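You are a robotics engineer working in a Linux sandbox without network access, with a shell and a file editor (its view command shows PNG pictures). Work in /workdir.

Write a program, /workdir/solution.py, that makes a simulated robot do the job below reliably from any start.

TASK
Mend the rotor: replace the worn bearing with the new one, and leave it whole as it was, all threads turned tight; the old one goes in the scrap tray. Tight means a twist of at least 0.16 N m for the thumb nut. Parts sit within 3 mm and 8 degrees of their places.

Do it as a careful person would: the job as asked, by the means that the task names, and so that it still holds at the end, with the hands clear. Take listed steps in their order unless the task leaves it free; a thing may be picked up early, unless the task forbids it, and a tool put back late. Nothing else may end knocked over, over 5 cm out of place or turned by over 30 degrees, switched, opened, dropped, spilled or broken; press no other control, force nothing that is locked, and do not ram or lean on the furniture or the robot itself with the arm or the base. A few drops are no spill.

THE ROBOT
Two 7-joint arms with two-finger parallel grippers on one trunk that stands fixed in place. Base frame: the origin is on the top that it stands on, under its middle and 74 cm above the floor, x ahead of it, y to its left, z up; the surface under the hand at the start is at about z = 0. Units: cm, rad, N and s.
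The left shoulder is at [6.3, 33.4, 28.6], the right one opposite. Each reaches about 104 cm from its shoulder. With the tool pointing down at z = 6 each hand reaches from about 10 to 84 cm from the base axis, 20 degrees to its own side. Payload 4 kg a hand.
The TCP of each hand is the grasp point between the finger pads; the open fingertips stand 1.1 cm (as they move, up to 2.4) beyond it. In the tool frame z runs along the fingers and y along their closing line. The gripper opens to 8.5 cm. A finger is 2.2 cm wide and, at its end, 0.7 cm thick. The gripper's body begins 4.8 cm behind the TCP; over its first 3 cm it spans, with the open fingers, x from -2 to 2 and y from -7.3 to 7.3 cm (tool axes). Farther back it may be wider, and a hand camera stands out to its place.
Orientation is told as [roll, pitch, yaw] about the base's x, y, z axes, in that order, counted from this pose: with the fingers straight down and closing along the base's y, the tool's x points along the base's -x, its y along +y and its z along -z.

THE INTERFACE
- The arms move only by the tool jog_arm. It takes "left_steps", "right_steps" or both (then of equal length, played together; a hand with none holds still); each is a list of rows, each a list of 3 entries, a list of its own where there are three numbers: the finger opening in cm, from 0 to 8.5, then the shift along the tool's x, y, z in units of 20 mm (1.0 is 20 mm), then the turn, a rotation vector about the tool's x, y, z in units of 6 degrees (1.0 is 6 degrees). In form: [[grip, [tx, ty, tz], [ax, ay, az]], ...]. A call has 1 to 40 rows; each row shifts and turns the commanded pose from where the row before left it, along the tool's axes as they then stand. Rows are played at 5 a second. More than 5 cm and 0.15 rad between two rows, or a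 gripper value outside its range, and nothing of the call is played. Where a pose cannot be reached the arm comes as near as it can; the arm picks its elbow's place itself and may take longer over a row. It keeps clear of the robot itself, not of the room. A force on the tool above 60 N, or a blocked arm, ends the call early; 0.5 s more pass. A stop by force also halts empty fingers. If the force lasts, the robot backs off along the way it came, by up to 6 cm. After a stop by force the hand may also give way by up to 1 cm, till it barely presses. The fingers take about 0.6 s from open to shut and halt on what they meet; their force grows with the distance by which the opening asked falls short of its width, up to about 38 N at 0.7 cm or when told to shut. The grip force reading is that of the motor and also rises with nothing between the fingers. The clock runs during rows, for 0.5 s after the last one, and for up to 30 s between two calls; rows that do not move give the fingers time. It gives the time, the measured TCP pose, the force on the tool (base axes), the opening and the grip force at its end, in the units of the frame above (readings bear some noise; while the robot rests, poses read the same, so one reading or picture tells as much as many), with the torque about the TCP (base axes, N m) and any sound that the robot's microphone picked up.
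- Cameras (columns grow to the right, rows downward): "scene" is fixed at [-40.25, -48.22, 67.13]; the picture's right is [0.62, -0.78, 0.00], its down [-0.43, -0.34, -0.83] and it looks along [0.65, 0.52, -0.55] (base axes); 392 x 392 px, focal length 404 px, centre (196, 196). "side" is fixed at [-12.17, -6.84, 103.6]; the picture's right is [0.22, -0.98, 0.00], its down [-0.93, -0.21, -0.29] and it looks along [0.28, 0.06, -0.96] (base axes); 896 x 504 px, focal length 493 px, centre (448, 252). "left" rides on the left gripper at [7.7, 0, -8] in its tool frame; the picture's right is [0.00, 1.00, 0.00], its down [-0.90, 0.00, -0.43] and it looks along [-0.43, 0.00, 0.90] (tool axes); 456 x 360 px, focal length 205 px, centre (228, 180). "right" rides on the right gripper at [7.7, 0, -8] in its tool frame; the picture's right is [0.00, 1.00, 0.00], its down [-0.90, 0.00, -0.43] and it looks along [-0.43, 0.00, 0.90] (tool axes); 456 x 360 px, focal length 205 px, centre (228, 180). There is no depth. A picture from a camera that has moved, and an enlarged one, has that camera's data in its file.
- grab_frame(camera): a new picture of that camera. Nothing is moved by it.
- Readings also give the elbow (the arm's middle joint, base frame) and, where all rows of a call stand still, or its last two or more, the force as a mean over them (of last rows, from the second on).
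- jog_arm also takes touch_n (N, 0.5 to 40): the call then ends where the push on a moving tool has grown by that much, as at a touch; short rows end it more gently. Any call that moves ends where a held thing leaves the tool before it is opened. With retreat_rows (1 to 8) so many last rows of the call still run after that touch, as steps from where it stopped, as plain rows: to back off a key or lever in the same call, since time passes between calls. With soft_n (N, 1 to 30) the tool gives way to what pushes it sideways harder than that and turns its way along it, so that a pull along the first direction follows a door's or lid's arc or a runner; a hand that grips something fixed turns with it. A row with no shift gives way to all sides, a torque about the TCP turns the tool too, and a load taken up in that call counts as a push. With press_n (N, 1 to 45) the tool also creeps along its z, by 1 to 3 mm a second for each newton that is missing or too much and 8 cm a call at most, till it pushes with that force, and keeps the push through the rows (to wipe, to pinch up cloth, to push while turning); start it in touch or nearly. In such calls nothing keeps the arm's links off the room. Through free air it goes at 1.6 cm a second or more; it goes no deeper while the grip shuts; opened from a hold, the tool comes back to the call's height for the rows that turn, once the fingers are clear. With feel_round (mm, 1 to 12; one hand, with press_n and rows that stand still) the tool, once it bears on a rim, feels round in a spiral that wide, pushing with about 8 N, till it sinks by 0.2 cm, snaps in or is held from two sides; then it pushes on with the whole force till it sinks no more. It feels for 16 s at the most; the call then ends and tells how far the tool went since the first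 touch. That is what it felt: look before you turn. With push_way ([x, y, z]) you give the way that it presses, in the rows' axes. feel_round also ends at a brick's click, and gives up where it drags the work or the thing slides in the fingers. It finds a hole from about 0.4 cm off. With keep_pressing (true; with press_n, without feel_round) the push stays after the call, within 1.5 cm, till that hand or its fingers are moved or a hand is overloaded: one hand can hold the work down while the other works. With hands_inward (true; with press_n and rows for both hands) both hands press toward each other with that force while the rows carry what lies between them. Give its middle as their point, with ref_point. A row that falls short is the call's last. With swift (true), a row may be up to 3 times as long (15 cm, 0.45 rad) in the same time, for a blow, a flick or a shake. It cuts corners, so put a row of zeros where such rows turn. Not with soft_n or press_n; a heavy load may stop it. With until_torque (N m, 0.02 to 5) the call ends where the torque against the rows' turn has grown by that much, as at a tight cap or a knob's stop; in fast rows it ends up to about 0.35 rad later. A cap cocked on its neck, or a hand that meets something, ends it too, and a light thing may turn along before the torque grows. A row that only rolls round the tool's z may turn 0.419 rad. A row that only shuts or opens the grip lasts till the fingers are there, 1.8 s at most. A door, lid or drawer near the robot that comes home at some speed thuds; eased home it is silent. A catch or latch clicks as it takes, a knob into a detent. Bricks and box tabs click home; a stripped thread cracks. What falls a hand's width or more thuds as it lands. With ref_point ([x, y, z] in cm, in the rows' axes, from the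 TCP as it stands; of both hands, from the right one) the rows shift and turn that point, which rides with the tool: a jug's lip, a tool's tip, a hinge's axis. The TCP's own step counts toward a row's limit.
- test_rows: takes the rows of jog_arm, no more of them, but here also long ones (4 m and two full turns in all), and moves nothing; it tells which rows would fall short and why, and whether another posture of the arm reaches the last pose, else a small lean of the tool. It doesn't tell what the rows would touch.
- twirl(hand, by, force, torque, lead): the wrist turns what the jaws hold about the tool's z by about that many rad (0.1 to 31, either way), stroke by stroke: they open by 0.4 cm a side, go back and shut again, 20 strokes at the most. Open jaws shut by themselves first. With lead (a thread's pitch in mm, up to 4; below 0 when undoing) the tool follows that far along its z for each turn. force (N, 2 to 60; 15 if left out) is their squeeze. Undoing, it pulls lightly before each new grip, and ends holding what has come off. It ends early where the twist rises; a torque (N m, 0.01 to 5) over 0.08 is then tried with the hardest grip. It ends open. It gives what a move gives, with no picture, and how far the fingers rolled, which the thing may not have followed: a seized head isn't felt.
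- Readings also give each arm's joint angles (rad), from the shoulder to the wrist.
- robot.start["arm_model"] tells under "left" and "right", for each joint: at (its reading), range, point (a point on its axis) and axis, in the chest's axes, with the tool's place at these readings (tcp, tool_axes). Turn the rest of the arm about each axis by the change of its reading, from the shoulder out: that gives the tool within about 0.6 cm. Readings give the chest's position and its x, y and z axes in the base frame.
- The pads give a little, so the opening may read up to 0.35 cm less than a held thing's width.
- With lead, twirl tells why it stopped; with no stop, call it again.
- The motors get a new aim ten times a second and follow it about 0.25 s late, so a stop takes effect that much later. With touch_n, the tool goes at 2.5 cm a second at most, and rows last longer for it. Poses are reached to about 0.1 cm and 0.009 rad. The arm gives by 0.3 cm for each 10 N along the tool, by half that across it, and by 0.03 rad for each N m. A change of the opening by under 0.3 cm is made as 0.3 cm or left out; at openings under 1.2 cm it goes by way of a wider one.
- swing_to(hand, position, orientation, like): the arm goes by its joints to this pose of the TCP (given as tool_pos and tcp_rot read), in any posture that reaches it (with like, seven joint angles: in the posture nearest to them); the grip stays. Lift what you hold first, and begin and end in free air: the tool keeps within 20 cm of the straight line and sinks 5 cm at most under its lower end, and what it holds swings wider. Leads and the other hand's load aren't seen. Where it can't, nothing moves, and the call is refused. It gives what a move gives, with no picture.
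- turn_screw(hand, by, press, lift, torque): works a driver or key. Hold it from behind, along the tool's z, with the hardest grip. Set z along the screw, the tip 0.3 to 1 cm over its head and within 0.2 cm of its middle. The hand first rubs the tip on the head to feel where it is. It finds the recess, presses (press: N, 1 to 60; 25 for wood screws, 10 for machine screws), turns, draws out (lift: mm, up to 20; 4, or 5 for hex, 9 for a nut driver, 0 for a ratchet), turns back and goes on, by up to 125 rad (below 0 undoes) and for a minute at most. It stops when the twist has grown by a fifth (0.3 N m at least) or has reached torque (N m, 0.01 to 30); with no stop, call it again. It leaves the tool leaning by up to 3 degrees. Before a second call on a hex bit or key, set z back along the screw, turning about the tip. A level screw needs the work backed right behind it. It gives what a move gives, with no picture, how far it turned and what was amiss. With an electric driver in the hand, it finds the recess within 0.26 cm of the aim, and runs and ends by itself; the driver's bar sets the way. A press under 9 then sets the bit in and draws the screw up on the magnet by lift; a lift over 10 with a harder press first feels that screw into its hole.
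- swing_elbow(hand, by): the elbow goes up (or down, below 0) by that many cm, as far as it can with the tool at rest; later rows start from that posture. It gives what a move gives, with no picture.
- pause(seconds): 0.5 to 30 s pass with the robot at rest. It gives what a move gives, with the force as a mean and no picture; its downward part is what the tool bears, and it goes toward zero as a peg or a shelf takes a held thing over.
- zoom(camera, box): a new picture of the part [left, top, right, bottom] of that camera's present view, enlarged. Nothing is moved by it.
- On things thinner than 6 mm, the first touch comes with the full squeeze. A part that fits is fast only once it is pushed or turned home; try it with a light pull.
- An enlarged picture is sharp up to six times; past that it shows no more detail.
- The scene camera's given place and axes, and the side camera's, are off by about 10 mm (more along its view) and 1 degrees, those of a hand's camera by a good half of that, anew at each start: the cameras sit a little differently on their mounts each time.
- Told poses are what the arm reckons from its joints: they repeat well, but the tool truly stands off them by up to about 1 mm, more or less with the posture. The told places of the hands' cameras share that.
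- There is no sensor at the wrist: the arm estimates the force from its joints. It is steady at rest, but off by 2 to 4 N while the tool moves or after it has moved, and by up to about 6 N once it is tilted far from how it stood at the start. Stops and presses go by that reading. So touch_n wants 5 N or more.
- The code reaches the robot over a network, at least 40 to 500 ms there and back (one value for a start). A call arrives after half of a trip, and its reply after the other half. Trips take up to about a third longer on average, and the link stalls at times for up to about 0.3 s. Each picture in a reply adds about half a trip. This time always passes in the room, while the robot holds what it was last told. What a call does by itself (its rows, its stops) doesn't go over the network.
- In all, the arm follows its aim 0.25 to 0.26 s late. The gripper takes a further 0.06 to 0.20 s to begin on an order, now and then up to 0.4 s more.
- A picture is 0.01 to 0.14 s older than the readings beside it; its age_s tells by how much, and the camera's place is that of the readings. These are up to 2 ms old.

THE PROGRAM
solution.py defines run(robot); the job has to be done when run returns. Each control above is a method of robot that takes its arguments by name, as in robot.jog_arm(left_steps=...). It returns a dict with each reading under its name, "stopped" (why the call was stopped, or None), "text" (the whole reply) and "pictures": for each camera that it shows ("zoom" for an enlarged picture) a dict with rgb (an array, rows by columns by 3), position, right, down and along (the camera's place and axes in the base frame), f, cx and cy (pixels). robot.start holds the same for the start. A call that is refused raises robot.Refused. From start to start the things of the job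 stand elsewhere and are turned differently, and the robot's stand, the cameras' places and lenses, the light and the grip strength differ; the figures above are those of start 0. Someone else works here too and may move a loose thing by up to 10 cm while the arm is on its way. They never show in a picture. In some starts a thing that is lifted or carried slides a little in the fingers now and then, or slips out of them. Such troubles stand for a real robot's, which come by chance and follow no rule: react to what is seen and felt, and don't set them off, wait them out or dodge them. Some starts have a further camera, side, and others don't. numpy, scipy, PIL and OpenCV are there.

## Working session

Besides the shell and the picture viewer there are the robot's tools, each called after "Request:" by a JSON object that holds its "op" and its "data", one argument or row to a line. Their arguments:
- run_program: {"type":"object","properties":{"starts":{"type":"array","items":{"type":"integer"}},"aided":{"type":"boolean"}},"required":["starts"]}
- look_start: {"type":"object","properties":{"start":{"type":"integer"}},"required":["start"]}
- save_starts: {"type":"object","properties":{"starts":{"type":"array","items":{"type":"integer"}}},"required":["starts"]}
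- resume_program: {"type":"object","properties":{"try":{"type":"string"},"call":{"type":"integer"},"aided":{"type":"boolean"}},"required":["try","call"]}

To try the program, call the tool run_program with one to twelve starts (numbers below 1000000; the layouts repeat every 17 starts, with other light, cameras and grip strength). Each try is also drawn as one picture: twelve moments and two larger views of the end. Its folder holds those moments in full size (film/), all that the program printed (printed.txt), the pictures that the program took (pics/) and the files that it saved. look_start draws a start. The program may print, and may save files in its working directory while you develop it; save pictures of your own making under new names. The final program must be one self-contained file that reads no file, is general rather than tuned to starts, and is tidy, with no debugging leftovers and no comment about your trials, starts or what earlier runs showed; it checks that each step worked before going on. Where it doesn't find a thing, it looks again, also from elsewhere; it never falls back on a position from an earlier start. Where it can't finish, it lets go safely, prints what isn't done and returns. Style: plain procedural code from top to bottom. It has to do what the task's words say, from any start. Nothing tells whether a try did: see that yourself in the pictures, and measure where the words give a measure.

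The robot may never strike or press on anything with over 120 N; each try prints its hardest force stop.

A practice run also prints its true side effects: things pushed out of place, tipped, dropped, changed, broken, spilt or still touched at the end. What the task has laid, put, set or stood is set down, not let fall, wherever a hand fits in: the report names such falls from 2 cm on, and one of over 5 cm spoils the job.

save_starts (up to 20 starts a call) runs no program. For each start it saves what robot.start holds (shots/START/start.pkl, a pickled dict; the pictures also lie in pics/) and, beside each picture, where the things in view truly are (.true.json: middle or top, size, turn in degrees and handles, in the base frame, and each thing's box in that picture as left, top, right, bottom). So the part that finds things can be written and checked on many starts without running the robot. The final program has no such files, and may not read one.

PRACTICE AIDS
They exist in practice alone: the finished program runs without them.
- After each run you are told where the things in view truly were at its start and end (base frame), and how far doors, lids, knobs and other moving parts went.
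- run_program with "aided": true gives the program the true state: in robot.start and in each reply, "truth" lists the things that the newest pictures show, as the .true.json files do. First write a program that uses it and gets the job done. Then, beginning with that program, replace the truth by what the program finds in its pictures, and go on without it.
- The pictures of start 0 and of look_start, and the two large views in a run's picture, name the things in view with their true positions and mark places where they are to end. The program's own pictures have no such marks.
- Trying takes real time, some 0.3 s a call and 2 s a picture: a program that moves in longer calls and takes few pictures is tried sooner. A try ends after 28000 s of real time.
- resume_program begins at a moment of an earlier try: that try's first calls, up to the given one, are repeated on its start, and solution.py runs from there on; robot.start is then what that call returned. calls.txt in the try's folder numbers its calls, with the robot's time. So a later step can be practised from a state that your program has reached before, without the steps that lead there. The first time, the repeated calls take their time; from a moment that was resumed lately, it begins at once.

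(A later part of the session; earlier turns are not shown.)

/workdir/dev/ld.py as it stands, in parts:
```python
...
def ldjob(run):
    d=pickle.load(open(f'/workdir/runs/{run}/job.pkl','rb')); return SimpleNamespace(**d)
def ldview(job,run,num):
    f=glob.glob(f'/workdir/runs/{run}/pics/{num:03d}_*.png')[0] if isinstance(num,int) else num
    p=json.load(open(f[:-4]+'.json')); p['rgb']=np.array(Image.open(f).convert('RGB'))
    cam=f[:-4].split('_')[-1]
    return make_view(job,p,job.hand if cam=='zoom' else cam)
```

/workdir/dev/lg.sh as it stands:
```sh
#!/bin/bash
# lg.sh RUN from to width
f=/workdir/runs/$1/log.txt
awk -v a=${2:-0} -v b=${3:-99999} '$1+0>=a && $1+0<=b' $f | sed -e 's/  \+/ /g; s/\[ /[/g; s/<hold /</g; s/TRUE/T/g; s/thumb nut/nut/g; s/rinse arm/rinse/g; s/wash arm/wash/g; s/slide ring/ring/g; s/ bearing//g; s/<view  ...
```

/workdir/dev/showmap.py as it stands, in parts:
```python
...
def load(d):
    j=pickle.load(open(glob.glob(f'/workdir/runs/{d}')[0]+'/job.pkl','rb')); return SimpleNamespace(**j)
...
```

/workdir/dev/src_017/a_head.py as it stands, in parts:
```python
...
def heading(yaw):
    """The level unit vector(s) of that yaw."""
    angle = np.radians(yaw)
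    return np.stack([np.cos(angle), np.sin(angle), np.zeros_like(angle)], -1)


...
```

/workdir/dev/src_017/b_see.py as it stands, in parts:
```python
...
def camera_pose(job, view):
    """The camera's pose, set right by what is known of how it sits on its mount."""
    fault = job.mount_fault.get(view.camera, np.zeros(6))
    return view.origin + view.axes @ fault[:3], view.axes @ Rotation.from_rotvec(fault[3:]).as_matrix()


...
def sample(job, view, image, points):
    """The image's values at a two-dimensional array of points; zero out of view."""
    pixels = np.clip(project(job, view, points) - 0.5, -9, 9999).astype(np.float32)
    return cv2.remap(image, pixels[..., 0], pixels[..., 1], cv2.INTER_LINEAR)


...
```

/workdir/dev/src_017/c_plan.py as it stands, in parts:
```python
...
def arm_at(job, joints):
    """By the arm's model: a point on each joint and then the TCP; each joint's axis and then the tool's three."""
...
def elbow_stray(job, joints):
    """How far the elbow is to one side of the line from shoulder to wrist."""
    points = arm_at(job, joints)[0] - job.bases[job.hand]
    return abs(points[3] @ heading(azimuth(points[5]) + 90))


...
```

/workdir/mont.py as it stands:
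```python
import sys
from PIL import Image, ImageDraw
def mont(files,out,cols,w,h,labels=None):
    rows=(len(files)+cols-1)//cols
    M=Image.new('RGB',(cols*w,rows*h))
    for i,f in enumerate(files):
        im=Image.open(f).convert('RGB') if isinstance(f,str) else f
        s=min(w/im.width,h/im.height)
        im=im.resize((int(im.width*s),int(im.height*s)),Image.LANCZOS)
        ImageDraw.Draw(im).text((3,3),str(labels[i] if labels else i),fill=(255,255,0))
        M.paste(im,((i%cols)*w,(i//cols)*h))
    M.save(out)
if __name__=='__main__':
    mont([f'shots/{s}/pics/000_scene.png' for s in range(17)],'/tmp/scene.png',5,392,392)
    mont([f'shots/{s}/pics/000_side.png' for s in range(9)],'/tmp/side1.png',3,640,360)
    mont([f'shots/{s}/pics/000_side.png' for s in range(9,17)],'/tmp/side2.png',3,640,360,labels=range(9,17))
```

```bash
cd /workdir && cat dev/mock.py
```

```text
"""Runs the program against a fake robot (kinematics only) with the pictures of an earlier run."""
import sys, pickle, glob, os; sys.path.insert(0,'/workdir'); os.makedirs('/workdir/runs/mock_'+sys.argv[1].split('_')[1],exist_ok=True); os.chdir('/workdir/runs/mock_'+sys.argv[1].split('_')[1])
import numpy as np
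from types import SimpleNamespace
from scipy.spatial.transform import Rotation
import solution as m
run=sys.argv[1]; n=int(run.split('start')[1]); n=n if os.path.exists(f'/workdir/shots/{n}') else n%17
old=SimpleNamespace(**pickle.load(open(glob.glob(f'/workdir/runs/{run}')[0]+'/job.pkl','rb')))
st=pickle.load(open(f'/workdir/shots/{n}/start.pkl','rb'))
stat=SimpleNamespace(out=(-99,0),swings=0,flip=0,limit=0,stray=0,swdev=0,rej=0,n=0,room=(9,0),mast=(99,0))
FREE=[True]
class R:
    class Refused(Exception): pass
    def __init__(s):
        s.start=st; s.r={k:v for k,v in st.items()}; s.r['stopped']=None; s.r['text']=''; s.r['clock']=0; s.turn=0; s.w=8.5
    def pose(s,h): return np.array(s.r[h+'_tool_pos'],float), Rotation.from_euler('xyz',s.r[h+'_tcp_rot']).as_matrix()@m.attitude(180)
    def put(s,h,p,A,q):
        j=m._S.job; s.r=dict(s.r); s.r[h+'_tool_pos']=p.tolist(); s.r[h+'_tcp_rot']=Rotation.from_matrix(A@m.attitude(180).T).as_euler('xyz').tolist()
        s.r[h+'_joint angles']=list(q); s.r[h+'_elbow']=m.arm_at(j,q)[0][3].round(1).tolist()
    def play(s,h,rows,real):
        p,A=s.pose(h); j=m.supposing(m._S.job,hand=h); q=np.array(s.r[h+'_joint angles']); rg=np.array(st['arm_model'][h]['range']); bad=False
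        for g,t,a in rows:
            k=int(max(np.linalg.norm(t)*2/4,np.linalg.norm(a)*6/10))+1; p0,A0=p,A
            for f in np.arange(1,k+1)/k:
                p=p0+A0@np.array(t)*2*f; A=A0@Rotation.from_rotvec(np.radians(np.array(a)*6*f)).as_matrix()
                q=m.solve_joints(j,q,p,A,FREE[0]); bad|=bool(((q<rg[:,0]-0.05)|(q>rg[:,1]+0.05)).any()); q=np.clip(q,rg[:,0]-.3,rg[:,1]+.3)
                if real and j.bare_room is not None:
                    P=m.arm_at(j,q)[0]; o=m.beyond(j.indoors+j.table,P[[3,5]])[0].max()+5
                    if o>stat.out[0]: stat.out=(round(o,1),round(s.r['clock']),P[[3,5],:2].round().tolist())
                    if p[2]>19.2 and j.hand==h:
                        sp=m.hand_spheres(5)
                        if j.held:
                            ld=m.part_spheres(j.held.name,-j.held.skew); ld[:,:3]=j.held.offset+ld[:,:3]@m.attitude(0,j.held.tilt); sp=np.vstack([sp,ld])
                        rm=(m.gaps(j,p+sp[:,:3]@A.T,[])-sp[:,3]).min()
                        if rm<stat.room[0]: stat.room=(round(rm,1),round(s.r['clock']))
                        rm=m.mast_gaps(np.vstack([np.linspace(P[1],P[3],9),np.linspace(P[3],P[5],9)])).min()
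                        if rm<stat.mast[0]: stat.mast=(round(rm,1),round(s.r['clock']))
                    stat.stray=max(stat.stray,round(m.elbow_stray(j,q))); stat.flip+=q[5]<0; q[5]<0 and m._log('FLIP',p,m.yaw_and_tilt(A),q); stat.n+=1
        return p,A,q,bad
    def jog_arm(s,left_steps=None,right_steps=None,**k):
        h='left' if left_steps else 'right'; s.r=dict(s.r,stopped=None)
        rows=left_steps or right_steps; assert len(rows)<=40
        for g,t,a in rows:
            assert np.linalg.norm(t)*2<=5 and 0<=g<=8.5
            assert np.radians(np.linalg.norm(a)*6)<=(0.15 if np.hypot(*a[:2])>1e-3 else 0.419),a
        p,A,q,bad=s.play(h,rows,True); stat.limit+=bad
        if bad: m._log('LIMIT',q)
        if k.get('touch_n')==5 and (p-old.spindle)@m.heading({3:225,12:135,6:0,9:0,16:0}.get(n%17,180))<17.8: p[2]+=0.6; s.r['stopped']='touch'
        s.put(h,p,A,q); s.r[h+'_width']=g if g else s.w; s.r['clock']+=0.5+0.2*len(rows)
        s.r[h+'_moment']=[0,0,0.3 if g==0 else 0]; s.r[h+'_grasp_force']=30
        return s.r
    def test_rows(s,left_steps=None,right_steps=None):
        bad=s.play('left' if left_steps else 'right',left_steps or right_steps,False)[3]; stat.rej+=bad
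        return {'text':'(joint at its end)' if bad else 'every row is in reach'}
    def swing_to(s,hand,position,orientation,like):
        j=m._S.job; p,A=np.array(position),Rotation.from_euler('xyz',orientation).as_matrix()@m.attitude(180); q=np.array(like); q0=np.array(s.r[hand+'_joint angles']); rg=np.array(st['arm_model'][hand]['range'])
        for _ in range(3): q=m.solve_joints(j,q,p,A)
        if ((q<rg[:,0])|(q>rg[:,1])).any(): m._log('SWING OUT OF RANGE',q0,q); raise s.Refused('range')
        if j.bare_room is not None: stat.swdev=max(stat.swdev,round(np.linalg.norm(m.arm_at(j,(q+q0)/2)[0][7]-p),1))
        P=np.array([m.arm_at(j,q0+(q-q0)*f)[0][7] for f in np.linspace(0,1,9)])-p
        if j.bare_room is not None and np.linalg.norm(P,axis=1).max()>2.5: m._log('DEV',P[np.linalg.norm(P,axis=1).argmax()].round(1),'dip',P[:,2].min().round(1),'at',p.round(),j.held and j.held.name,q0,q)
        stat.swings+=1; s.put(hand,p,A,q); s.r['clock']+=2; return s.r
    def grab_frame(s,camera): return {'pictures':st['pictures'],'text':''}
    def zoom(s,camera,box): return {'pictures':{'zoom':st['pictures'][camera]},'text':''}
rob=R()
_g=m.grip
def grip(job,hold): rob.w=hold.width; return _g(job,hold)
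m.grip=grip
m.find_face=lambda job,view,name,guess,search: guess
m.arm_yaw=lambda job,views,name,face,guess=None,span=0: old.seats[name].yaw if guess is None else guess
m.tray_outline=lambda job,view,guess: old.places[m.TRAY]
def sight(job,s,search): s.append(0); job.spindle=old.spindle
m.sight_nut=sight
_u=m.update_map
def um(job):
    t=m.supposing(job,overviews=old.overviews,mount_fault=old.mount_fault); _u(t); job.big_room,job.bare_room=t.big_room,t.bare_room; job.mount_fault=old.mount_fault; m._dump(t)
m.update_map=um
_b=m.best_spots
m.best_spots=lambda job,views,name: [m.at_height(old.truth[name].get('centre',old.truth[name].get('top')),1.2)] if name!=m.NUT else [old.spindle]
cnt=[0]
def free(job): cnt[0]+=1; return cnt[0]==10
m.nut_is_free=free
_hc=m.hand_cost
m.hand_cost=lambda job,hand: _hc(job,hand)-1000*(hand==old.hand)
_pl=m.plan
def pl(job):
    _pl(job); os.system('cp job.pkl plan.pkl')
m.plan=pl
if len(sys.argv)>2: exec(open(sys.argv[2]).read())
m.run(rob)
m._dump(m._S.job)
print(str(vars(stat)).replace('np.float64','').replace('np.int64',''))
```

```bash
cd /workdir && cat dev/ld.py; python3 - <<'E'
import sys,re,pickle,glob; sys.path.insert(0,'/workdir')
import numpy as np, main as m
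from types import SimpleNamespace as N
for run,lay in (('017_start54',20),('017_start71',20),('016_start20',20)):
    st=pickle.load(open(f'shots/{lay}/start.pkl','rb'))
    j=N(**pickle.load(open(f'runs/{run}/job.pkl','rb'))); j.robot=N(start=st)
    out=[]
    for l in open(f'runs/{run}/log.txt'):
        if 'turn_hand' in l and 'q=[' in l:
            q=np.array(l.split('q=[')[1].split(']')[0].split(),float)
            P=m.arm_at(j,q)[0]; out.append((float(l.split()[0]),P[3].round(),round(m.elbow_stray(j,q)),round((P[3]-j.spindle)@m.heading(45))))
    print(run,j.hand); 
    for o in out[::12]+out[-1:]: print('  ',o)
E
```

```text
import pickle, json, glob, re, sys
import numpy as np
from PIL import Image
sys.path.insert(0,'/workdir')
for n in ('a_head','b_see','c_plan','d_job'): exec(open(f'/workdir/src/{n}.py').read())
np.set_printoptions(precision=2,suppress=True,linewidth=200)
def ldjob(run):
    d=pickle.load(open(f'/workdir/runs/{run}/job.pkl','rb')); return SimpleNamespace(**d)
def ldview(job,run,num):
    f=glob.glob(f'/workdir/runs/{run}/pics/{num:03d}_*.png')[0] if isinstance(num,int) else num
    p=json.load(open(f[:-4]+'.json')); p['rgb']=np.array(Image.open(f).convert('RGB'))
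    cam=f[:-4].split('_')[-1]
    return make_view(job,p,job.hand if cam=='zoom' else cam)
017_start54 left
   (196.9, array([22.,  4., 54.]), 3, 29)
   (272.4, array([28.,  5., 52.]), 9, 34)
   (342.8, array([31.,  6., 49.]), 12, 37)
   (415.8, array([34.,  7., 46.]), 15, 39)
   (489.4, array([36.,  7., 43.]), 17, 41)
   (562.2, array([37.,  7., 41.]), 18, 41)
   (1352.6, array([19., 14., 64.]), 7, 34)
   (1406.8, array([19., 15., 64.]), 8, 34)
   (1465.8, array([21., 14., 63.]), 10, 35)
   (1521.1, array([22., 11., 61.]), 5, 33)
   (1576.5, array([22., 10., 60.]), 5, 33)
   (1631.0, array([21., 11., 61.]), 5, 33)
   (1688.2, array([20., 12., 62.]), 5, 33)
   (1721.3, array([21., 11., 61.]), 5, 33)
017_start71 left
   (170.0, array([24.,  2., 51.]), 4, 28)
   (246.8, array([23.,  2., 50.]), 4, 28)
   (321.3, array([23.,  1., 50.]), 4, 28)
   (393.2, array([23.,  2., 50.]), 4, 28)
   (467.5, array([23.,  2., 51.]), 4, 28)
   (497.8, array([21., 15., 63.]), 10, 36)
016_start20 left
   (212.9, array([22.,  4., 54.]), 3, 29)
   (287.0, array([25.,  4., 53.]), 6, 31)
   (355.6, array([28.,  6., 52.]), 9, 34)
   (428.8, array([32.,  7., 49.]), 13, 37)
   (498.6, array([35.,  7., 46.]), 16, 40)
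   (566.3, array([36.,  8., 43.]), 17, 41)
   (570.4, array([22., 15., 63.]), 11, 36)
```

```bash
cd /workdir && dev/lg.sh 017_start64 315 385 200 | grep -v "elbow\|choose_hold\|approach.*\]) ->"; for r in runs/01[4-7]_start*; do echo "$(basename $r): $(grep "grip(<hold wash" $r/log.txt | sed 's/.*<hold wash arm //; s/>) -> / /; s/ p=.*g=/ g/' | cut -c1-24 | tr '\n' '|')"; done
```

```text
 316.9 #236 lower(2.98) -> 0.03 p=[23.85 -28.07 3.01] F=[0.4 -1.8 0.1] M=[0.26 0.17 0.2 ] w=2.69 g=32.0 
 318.0 #237 let_go() Mz=0.2 spacer: 
 319.9 #238 end lay_aside -> True 
 319.9 #238 carry(wash, lay_aside)
 319.9 #238 take(wash)
 319.9 #238 pick(wash)
 325.2 #242 approach(<wash t0 a4.8 s180>, [9.82 -0.11 7.3 ], [270.], [rotor], 3.20) -> 270.00 q=[1.05 0.35 -0.48 2.29 0.29 0.56 -0.18]
 325.2 #243 arm_yaw([<view left>], wash, [9.82 -0.11 7.3 ], 90.00, 12) -> 90.00 
 329.4 #246 grip(<wash t0 a4.8 s180>) -> True p=[9.81 4.7 7.53] F=[-0.8 -1.7 0.6] M=[0.24 -0.02 0.2 ] w=3.25 g=31.9 
 331.1 #247 !! jog_arm ['stopped in row 7 (left hand): the held thing left the tool; ']
 331.1 #247 find_again()
 332.5 #248 take(wash)
 332.5 #248 pick(wash)
 336.0 #253 approach(<wash t0 a4.8 s180>, [9.82 -0.11 7.3 ], [-89.93], [rotor], 3.20) -> -89.93 q=[1.03 0.35 -0.49 2.29 0.3 0.56 -0.19]
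 336.0 #254 arm_yaw([<view left>], wash, [9.82 -0.11 7.3 ], -269.93, 12) -> -269.43 
 340.1 #257 grip(<wash t0 a4.8 s180>) -> True p=[9.79 4.73 7.44] F=[0.8 0.3 0.3] M=[-0.06 0.16 0.29] w=3.25 g=31.8 
 341.8 #258 !! jog_arm ['stopped in row 6 (left hand): the force on the tool passed its limit at 60 N (the readings are from after the stop); ']
 345.2 #260 lower(7.48) -> 0.92 p=[9.73 4.99 8.4 ] F=[0.1 0.5 -0.3] M=[0.1 0.13 0.23] w=3.25 g=31.9 
 346.3 #261 let_go() Mz=0.21 spacer: 
 346.3 #261 end pick -> False 
 346.3 #261 pick(wash)
 349.9 #266 approach(<wash t0 a4.8 s180>, [9.78 0.19 8.2 ], [-89.42], [rotor], 3.20) -> -89.42 q=[1.01 0.33 -0.52 2.28 0.29 0.59 -0.19]
 349.9 #267 arm_yaw([<view left>], wash, [9.78 0.19 8.2 ], -269.42, 12) -> -269.42 
 354.1 #270 grip(<wash t0 a4.8 s180>) -> True p=[9.77 4.92 8.4 ] F=[2.4 -0.7 0] M=[-0.08 0.31 0.16] w=3.25 g=32.2 
 355.3 #271 !! jog_arm ['stopped in row 4 (left hand): the held thing left the tool; ']
 355.3 #271 find_again()
 356.6 #272 take(wash)
 356.6 #272 pick(wash)
 360.3 #277 approach(<wash t0 a4.8 s180>, [9.82 -0.11 7.3 ], [-89.41], [rotor], 3.20) -> -89.41 q=[1.02 0.35 -0.51 2.29 0.33 0.56 -0.23]
 360.3 #278 arm_yaw([<view left>], wash, [9.82 -0.11 7.3 ], -269.41, 12) -> -269.41 
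 364.6 #281 grip(<wash t0 a4.8 s180>) -> True p=[9.76 4.65 7.48] F=[2.2 -0.5 0] M=[0.17 0.37 0.09] w=3.25 g=31.6 
 367.3 #282 end pick -> True 
 367.3 #282 lay_aside()
 373.8 #286 approach(<wash t0 a4.8 s180>, [29.82 -4.11 2.6 ], [270.], [wash], 3.30) -> 270.00 q=[0.9 0.59 -0.04 1.99 0.03 0.57 0.61]
 378.7 #289 lower(2.78) -> 0.05 p=[29.89 0.71 2.83] F=[0.9 0.8 -2] M=[0.07 0.22 0.12] w=3.25 g=31.8 
 379.6 #290 let_go() Mz=0.11 wash: 
 381.9 #291 end lay_aside -> True 
 381.9 #291 carry(worn, scrap)
 381.9 #291 take(worn)
 381.9 #291 pick(worn)
014_start0: t0 a-3.8 s180 True g38.1|t0 a-3.8 s180 True g37.7|t0 a-3.8 s180 True g38.2|
014_start1: t0 a3.8 s0 True g38.0 TR|t0 a3.8 s0 True g37.3 TR|
014_start12: t0 a3.8 s0 True g30.6 TR|
014_start13: t0 a4.8 s180 True g39.9 |
014_start16: t0 a-3.8 s0 True g36.7 T|t0 a-3.8 s0 True g36.8 T|
014_start2: t0 a3.8 s180 True g35.0 |t0 a3.8 s180 True g35.1 |
014_start3: t-30 a3.8 s0 True g33.7 |t-30 a3.8 s0 True g33.7 |t-30 a3.8 s0 True g33.2 |t-30 a3.8 s0 True g33.8 |t-30 a3.8 s0 True g33.7 |t-30 a3.8 s0 True g34.2 |t-30 a3.8 s0 True g33.5 |
014_start4: t0 a-3.8 s180 True g33.4|t0 a-3.8 s180 True g33.8|
014_start5: t0 a-3.8 s180 True g33.8|t0 a-3.8 s180 True g34.0|
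014_start6: t0 a3.8 s0 True g32.4 TR|t0 a3.8 s0 True g32.8 TR|
014_start7: t0 a-3.8 s0 True g43.0 T|t0 a-3.8 s0 True g42.8 T|
014_start9: t0 a3.8 s180 True g36.0 |t0 a3.8 s180 True g35.4 |
015_start10: t0 a-3.8 s0 True g40.1 T|t0 a-3.8 s0 True g39.8 T|
015_start11: t0 a-3.8 s0 True g38.2 T|t0 a-3.8 s0 True g39.4 T|
015_start12: t0 a3.8 s0 True g30.5 TR|t0 a3.8 s0 True g30.3 TR|
015_start13: t0 a4.8 s180 True g39.8 |t0 a4.8 s180 True g39.8 |
015_start14: t0 a-3.8 s0 True g39.7 T|t0 a-3.8 s0 True g39.0 T|
015_start15: t0 a3.8 s0 True g39.3 TR|t0 a3.8 s0 True g40.1 TR|
015_start16: t0 a-3.8 s180 True g36.9|t0 a-3.8 s180 True g36.8|
015_start2: t0 a3.8 s180 True g34.5 |t0 a3.8 s180 True g35.1 |t0 a3.8 s180 True g34.8 |
015_start20: t-15 a3.6 s0 True g38.6 |
015_start3: t-15 a3.6 s0 True g33.3 |t-15 a3.6 s0 True g34.2 |
015_start4: t0 a-3.8 s180 True g34.0|t0 a-3.8 s180 True g34.0|
015_start8: t0 a-3.8 s0 True g29.9 T|t0 a-3.8 s0 True g30.0 T|
016_start10: t0 a-3.8 s180 True g39.5|t0 a-3.8 s180 True g39.4|
016_start12: t0 a3.8 s0 True g30.4 TR|t0 a3.8 s0 True g30.4 TR|
016_start16: t0 a-3.8 s180 True g36.4|t0 a-3.8 s180 True g36.9|
016_start2: t0 a-3.8 s0 True g34.7 T|t0 a-3.8 s0 True g34.9 T|t0 a-3.8 s0 True g35.0 T|
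016_start20: t-18 a3.6 s0 True g38.6 |t-18 a3.6 s0 True g38.5 |t15 a-3.6 s180 True g38.|t0 a3.8 s180 True g39.2 |
016_start22: t0 a-3.8 s0 True g30.1 T|t0 a-3.8 s0 True g30.7 T|
016_start24: t0 a-3.8 s0 True g36.4 T|t0 a-3.8 s0 True g37.1 T|
016_start3: t-18 a3.6 s0 True g33.6 |t-18 a3.6 s0 True g33.6 |
016_start6: t0 a3.8 s0 True g32.2 TR|t0 a3.8 s0 True g32.5 TR|
016_start9: t0 a3.8 s180 True g36.1 |t0 a3.8 s180 True g35.8 |
017_start28: t0 a-3.8 s180 True g42.3|t0 a-3.8 s180 True g41.9|
017_start51: t0 a-3.8 s0 True g29.8 |t0 a-3.8 s0 True g29.8 |
017_start52: t0 a-3.8 s0 True g38.4 |t0 a-3.8 s0 True g38.6 |
017_start54: t-18 a3.6 s0 True g35.7 |t-18 a3.6 s0 True g35.7 |t-18 a3.6 s0 True g35.4 |t15 a-3.6 s180 True g36.|t15 a-3.6 s180 True g35.|
017_start55: t0 a-3.8 s0 True g31.6 |t0 a-3.8 s0 True g32.3 |
017_start56: t0 a-3.8 s180 True g38.5|t0 a-3.8 s180 True g38.2|
017_start59: t0 a-3.8 s180 True g37.6|t0 a-3.8 s180 True g38.0|
017_start63: t0 a3.8 s0 True g37.6 |t0 a3.8 s0 True g37.9 |
017_start64: t0 a4.8 s180 True g31.9 |t0 a4.8 s180 True g31.8 |t0 a4.8 s180 True g32.2 |t0 a4.8 s180 True g31.6 |t0 a4.8 s180 True g32.4 |
017_start65: t0 a-3.8 s0 True g32.4 |t0 a-3.8 s0 True g32.6 |
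017_start66: t0 a-3.8 s0 True g30.5 |t0 a-3.8 s0 True g30.5 |
017_start71: t-18 a3.6 s0 True g39.0 |t-18 a3.6 s0 True g38.9 |t-18 a3.6 s0 False g0.1 |t-18 a3.6 s0 False g0.1 |t-18 a3.6 s0 False g0.0 |t-18 a3.6 s0 False g0.1 |t-18 a3.6 s0 False g0.1 |t-18 a3.6 s0 False g0.1 |
```

```bash
cd /workdir && for r in runs/01[3-7]_start*; do grep -A6 "find_again()" $r/log.txt | grep "locate(\|find_face\|thud" | sed "s|^|$(basename $r) |" | tr -s ' ' | cut -c1-190; done | head -60; sed -n 1,400p runs/017_start71/log.txt >/dev/null; dev/lg.sh 017_start71 740 860 170 | grep -v "elbow\|choose_hold\|approach.*\]) ->" | head -50
```

```text
013_start6 281.8 #164 locate(rinse arm, [[27.34 3.15 0. ]])
013_start6 284.7 #168 find_face(<view right>, rinse arm, [27.34 3.15 2. ], 13) -> [28.74 5.09 2. ] TRUE [28.8, 5.1, 1.3] yaw 90.0 tilt 0
014_start12 391.1 #225 find_face(<view right>, thumb nut, [ 3.47 17.81 13.9 ], 0.40) -> [ 3.59 17.75 13.9 ] TRUE [3.4, 17.8, 13.8] yaw 119.0 tilt 0
014_start12 605.5 #364 locate(worn bearing, [[6.59 8.09 0. ]], 88.72)
014_start12 609.0 #368 find_face(<view right>, worn bearing, [6.59 8.09 1.2 ], 13) -> None TRUE [3.3, 17.8, 4.1] yaw -135.0 tilt 0
014_start12 618.7 #374 find_face(<view right>, worn bearing, [6.59 8.09 1.2 ], 13) -> None TRUE [3.3, 17.8, 4.1] yaw -135.0 tilt 0
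014_start12 623.9 #379 find_face(<view right>, worn bearing, [ 3.51 19.14 1.2 ], 13) -> None TRUE [3.3, 17.8, 4.1] yaw -135.0 tilt 0
014_start12 627.8 #383 find_face(<view right>, worn bearing, [ 3.51 19.14 1.2 ], 13) -> [ 3.2 17.43 1.2 ] TRUE [3.3, 17.8, 4.1] yaw -135.0 tilt 0
016_start20 962.6 #590 locate(wash arm, [[ 3.07 -11.29 21.09]], 23.08)
016_start20 966.9 #595 find_face(<view left>, wash arm, [ 3.07 -11.29 2.6 ], 13) -> [-3.52 -9.14 2.6 ] TRUE [-3.5, -9.2, 1.3] yaw 121.0 tilt 0
017_start54 1196.7 #696 locate(rinse arm, [[ 42.45 -36.94 14.61]], -249.93)
017_start54 1201.1 #701 find_face(<view left>, rinse arm, [ 42.45 -36.94 2. ], 13) -> [ 41.42 -37.43 2. ] 
017_start59 277.4 #207 locate(rinse arm, [[ 32.43 -18.95 18.78]], -86.61)
017_start59 279.3 #211 find_face(<view left>, rinse arm, [ 32.43 -18.95 2. ], 13) -> [ 27.44 -15.95 2. ] 
017_start64 516.6 #395 locate(slide ring, [[ 29.83 -26.21 11.36]], -44.78)
017_start64 519.7 #400 find_face(<view left>, slide ring, [ 29.83 -26.21 0.8 ], 13) -> [ 29.56 -26.28 0.8 ] 
017_start71 801.9 #477 locate(wash arm, [[ 42.6 -37.22 19.2 ]], -60.52)
017_start71 805.1 #481 find_face(<view left>, wash arm, [ 42.6 -37.22 2.6 ], 13) -> None 
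017_start71 809.0 #485 find_face(<view left>, wash arm, [ 42.6 -37.22 2.6 ], 13) -> None 
017_start71 813.8 #491 find_face(<view left>, wash arm, [ 34.27 -28.9 2.6 ], 22) -> [ 28.67 -11.75 2.6 ] 
017_start71 818.1 #495 find_face(<view left>, wash arm, [ 28.67 -11.75 2.6 ], 13) -> [ 28.77 -10.84 2.6 ] 
 752.9 #446 approach(<new t-40 a0 s0>, [33.14 -32.74 1.2 ], all, [new], 3.20) -> 330.00 q=[1.55 0.98 0.27 1.43 0.85 0.43 -1.66]
 752.9 #447 find_face(new, [33.14 -32.74 1.2 ], 1.50) -> [33.16 -32.7 1.2 ] 
 758.3 #450 grip(<new t-40 a0 s0>) -> True p=[32.49 -32.28 2.48] F=[-0.3 0.1 1.9] M=[0.15 0.23 -0.12] w=4.21 g=38.4 
 760.5 #451 end pick -> True 
 760.5 #451 mount()
 772.6 #459 approach(<new t-40 a0 s0>, [10.42 -24.9 4.7 ], all, [rotor], 99) -> 225.00 q=[1. 0.6 -0.23 1.68 -0.81 0.74 1.75]
 772.6 #460 find_face(new, [10.47 -24.95 18.24], 1.00) -> [10.41 -24.91 18.24] 
 774.4 #461 centre_over_spindle(all) -> True p=[10.99 -24.32 17.18] F=[-2.8 0.4 -0.4] M=[0.09 -0.3 -0.05] w=4.21 g=38.3 
 774.4 #461 slide_on([10.42 -24.9 4.7 ], 0.60)
 781.8 #463 lower(6.03) -> -0.05 p=[11.02 -24.3 5.98] F=[-2.1 -2.1 0.2] M=[0.15 -0.21 -0.17] w=4.21 g=38.0 
 781.8 #463 end slide_on -> True 
 782.9 #464 let_go() Mz=-0.22 new: 
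 784.9 #465 end mount -> True 
 784.9 #465 carry(wash, mount)
 784.9 #465 take(wash)
 784.9 #465 pick(wash)
 792.6 #470 approach(<wash t-18 a3.6 s0>, [42.3 -36.93 3.01], [-60.19], [wash], 3.20) -> -60.19 q=[1.1 1.06 0.01 0.94 0.01 0.83 -0.06]
 792.6 #471 find_face(wash, [42.3 -36.93 2.6 ], 1.50) -> [42.49 -37.26 2.6 ] 
 792.6 #472 arm_yaw([<view left>], wash, [42.49 -37.26 2.6 ], -60.19, 12) -> -60.19 
 798.4 #475 grip(<wash t-18 a3.6 s0>) -> True p=[40.53 -33.73 3.04] F=[-1.5 1.1 3.2] M=[-0.04 0.01 -0.17] w=3.36 g=38.9 
 800.4 #476 !! jog_arm ['stopped in row 6 (left hand): the held thing left the tool; ']
 800.4 #476 find_again()
 801.9 #477 locate(wash, [[42.6 -37.22 19.2 ]], -60.52)
 805.1 #481 find_face(wash, [42.6 -37.22 2.6 ], 13) 
 809.0 #485 find_face(wash, [42.6 -37.22 2.6 ], 13) 
 813.8 #491 find_face(wash, [34.27 -28.9 2.6 ], 22) -> [28.67 -11.75 2.6 ] 
 813.8 #491 arm_yaw([<view left>], wash, [28.67 -11.75 2.6 ], -60.52) -> -80.52 
 818.1 #495 find_face(wash, [28.67 -11.75 2.6 ], 13) -> [28.77 -10.84 2.6 ] 
 818.1 #495 arm_yaw([<view left>], wash, [28.77 -10.84 2.6 ], -60.52) -> 4.98 
 818.1 #495 take(wash)
 818.1 #495 pick(wash)
 821.8 #499 approach(<wash t-18 a3.6 s0>, [28.77 -10.84 2.6 ], [4.98], [wash], 3.20) -> 4.98 q=[1.62 0.72 0.38 1.81 0.11 0.61 -1.52]
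 821.8 #500 find_face(wash, [28.77 -10.84 2.6 ], 1.50) -> [28.39 -10.69 1.23] 
 821.8 #501 arm_yaw([<view left>], wash, [28.39 -10.69 2.6 ], 4.98, 12) -> 5.98 
 828.6 #505 grip(<wash t-18 a3.6 s0>) -> False p=[24.32 -11.07 2.98] F=[0.1 2.1 1.3] M=[-0.28 0.18 -0.06] w=4.64 g=0.1 
 828.6 #505 end pick -> False 
 828.6 #505 locate(wash, [[28.77 -10.84 2.6 ]], 4.98)
 833.5 #510 find_face(wash, [28.77 -10.84 2.6 ], 13) -> [28.77 -10.78 2.6 ] 
 833.5 #510 arm_yaw([<view left>], wash, [28.77 -10.78 2.6 ], 4.98) -> 4.98 
 833.5 #510 pick(wash)
 837.4 #514 approach(<wash t-18 a3.6 s0>, [28.77 -10.78 2.6 ], [4.98], [wash], 3.20) -> 4.98 q=[1.61 0.72 0.37 1.81 0.13 0.6 -1.52]
 837.4 #515 find_face(wash, [28.77 -10.78 2.6 ], 1.50) -> [28.5 -10.78 0.69] 
 837.4 #516 arm_yaw([<view left>], wash, [28.5 -10.78 2.6 ], 4.98, 12) -> 5.98 
 844.7 #520 grip(<wash t-18 a3.6 s0>) -> False p=[24.45 -11.17 3.05] F=[0.1 0.3 0.3] M=[0.11 0.07 -0.1 ] w=4.64 g=0.1 
 844.7 #520 end pick -> False 
 844.7 #520 locate(wash, [[28.77 -10.78 2.6 ]], 4.98)
 849.4 #525 find_face(wash, [28.77 -10.78 2.6 ], 13) -> [28.77 -10.73 2.6 ] 
 849.4 #525 arm_yaw([<view left>], wash, [28.77 -10.73 2.6 ], 4.98) -> 5.48 
 849.4 #525 pick(wash)
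 853.4 #529 approach(<wash t-18 a3.6 s0>, [28.77 -10.73 2.6 ], [5.48], [wash], 3.20) -> 5.48 q=[1.62 0.72 0.38 1.81 0.11 0.61 -1.52]
```

```bash
cd /workdir && ls runs/017_start71/pics | grep png | tail -32 | tr '\n' ' '; cat dev/show.py; cat dev/mont.py
```

```text
371_left.png 444_left.png 474_left.png 488_left.png 499_zoom.png 512_zoom.png 524_zoom.png 525_left.png 534_left.png 538_left.png 539_scene.png 540_side.png 544_left.png 548_left.png 553_zoom.png 554_left.png 563_left.png 568_zoom.png 569_left.png 578_left.png 584_zoom.png 585_left.png 594_left.png 599_zoom.png 600_left.png 609_left.png 615_zoom.png 616_left.png 625_left.png 631_zoom.png 632_left.png 641_left.png import sys,glob; sys.path.insert(0,'/workdir')
from mont import mont
d=sys.argv[1]; lo=int(sys.argv[2]) if len(sys.argv)>2 else 1; hi=int(sys.argv[3]) if len(sys.argv)>3 else 9999
cols=int(sys.argv[4]) if len(sys.argv)>4 else 3
w=int(sys.argv[5]) if len(sys.argv)>5 else 600
f=[x for x in sorted(glob.glob(glob.glob(f'/workdir/runs/{d}*')[0]+'/pics/*.png')) if lo<=int(x.split('/')[-1].split('_')[0])<=hi]
print(len(f))
mont(f,'/tmp/a.png',cols,w,int(w*360/456),labels=[x.split('/')[-1] for x in f])cat: dev/mont.py: No such file or directory
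```

```bash
cd /workdir && python3 dev/show.py 017_start71 524 545 3 560
```

```text
7
```

View /tmp/a.png

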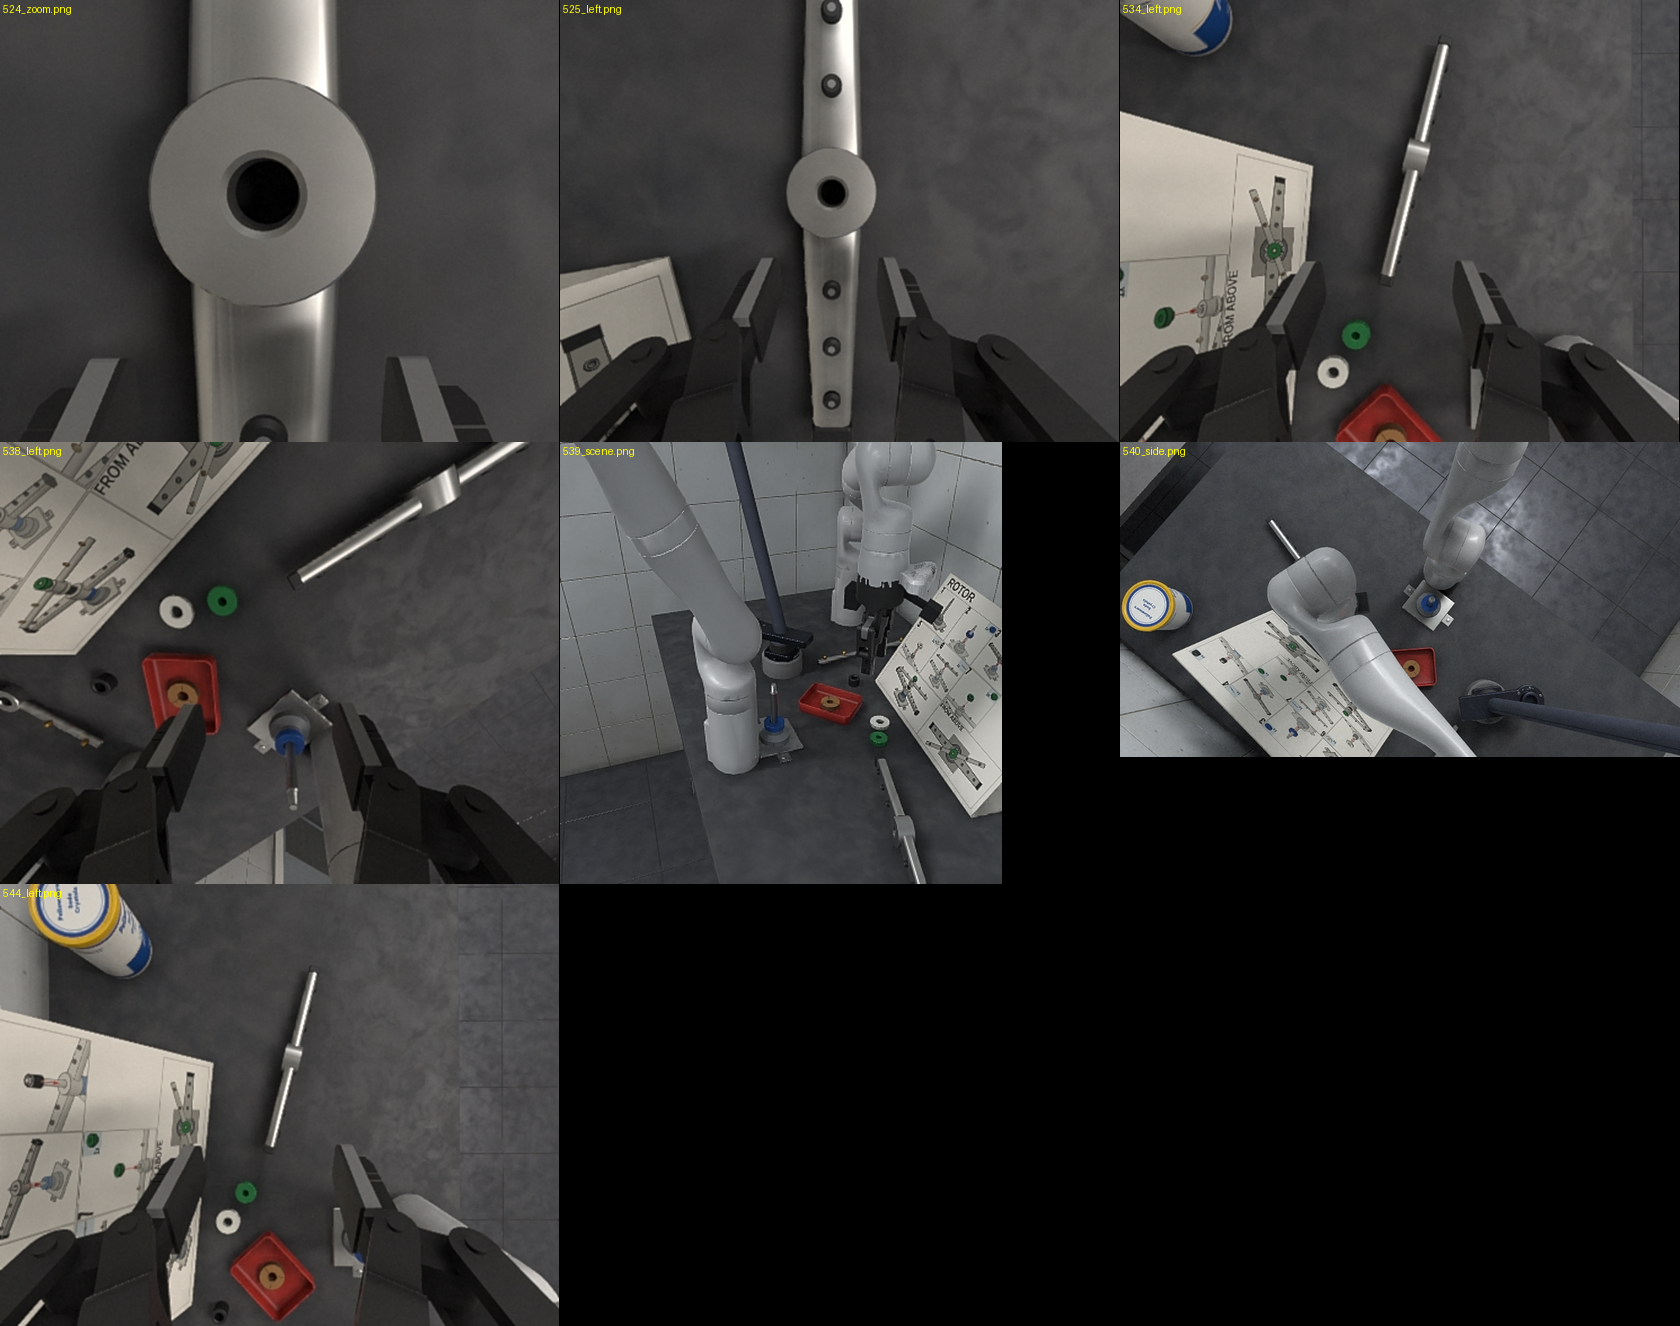

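```bash
cd /workdir && python3 - <<'E'
exec(open('/workdir/dev/ld.py').read())
j=ldjob('017_start71'); ims=[]
for n in (534,538,544):
    v=ldview(j,'017_start71',n)
    for z in (2.4,):
        c=np.array([40.1,-38.3,z]); a=heading(-60.0); b=heading(30.0)
        s,t=np.meshgrid(np.arange(-18,18,0.025),np.arange(-4,4,0.025))
        im=sample(j,v,v.rgb,c+s[...,None]*a+t[...,None]*b); 
        im=255*(im/255)**0.6
        for k in range(-3,4): im[int((k+4)/0.025),::8]=[255,0,0]
        ims.append(im); print(n,camera_pose(j,v)[0],(camera_pose(j,v)[0]-c)@b)
Image.fromarray(np.vstack(ims).clip(0,255).astype(np.uint8)).save('/tmp/a.png')
E
```

```text
534 [ 36.52 -31.58  33.95] 0.2553478937794527
538 [ 36.11 -23.71  31.57] 3.843318205943288
544 [ 36.37 -31.69  44.01] 0.07240881834136523
```

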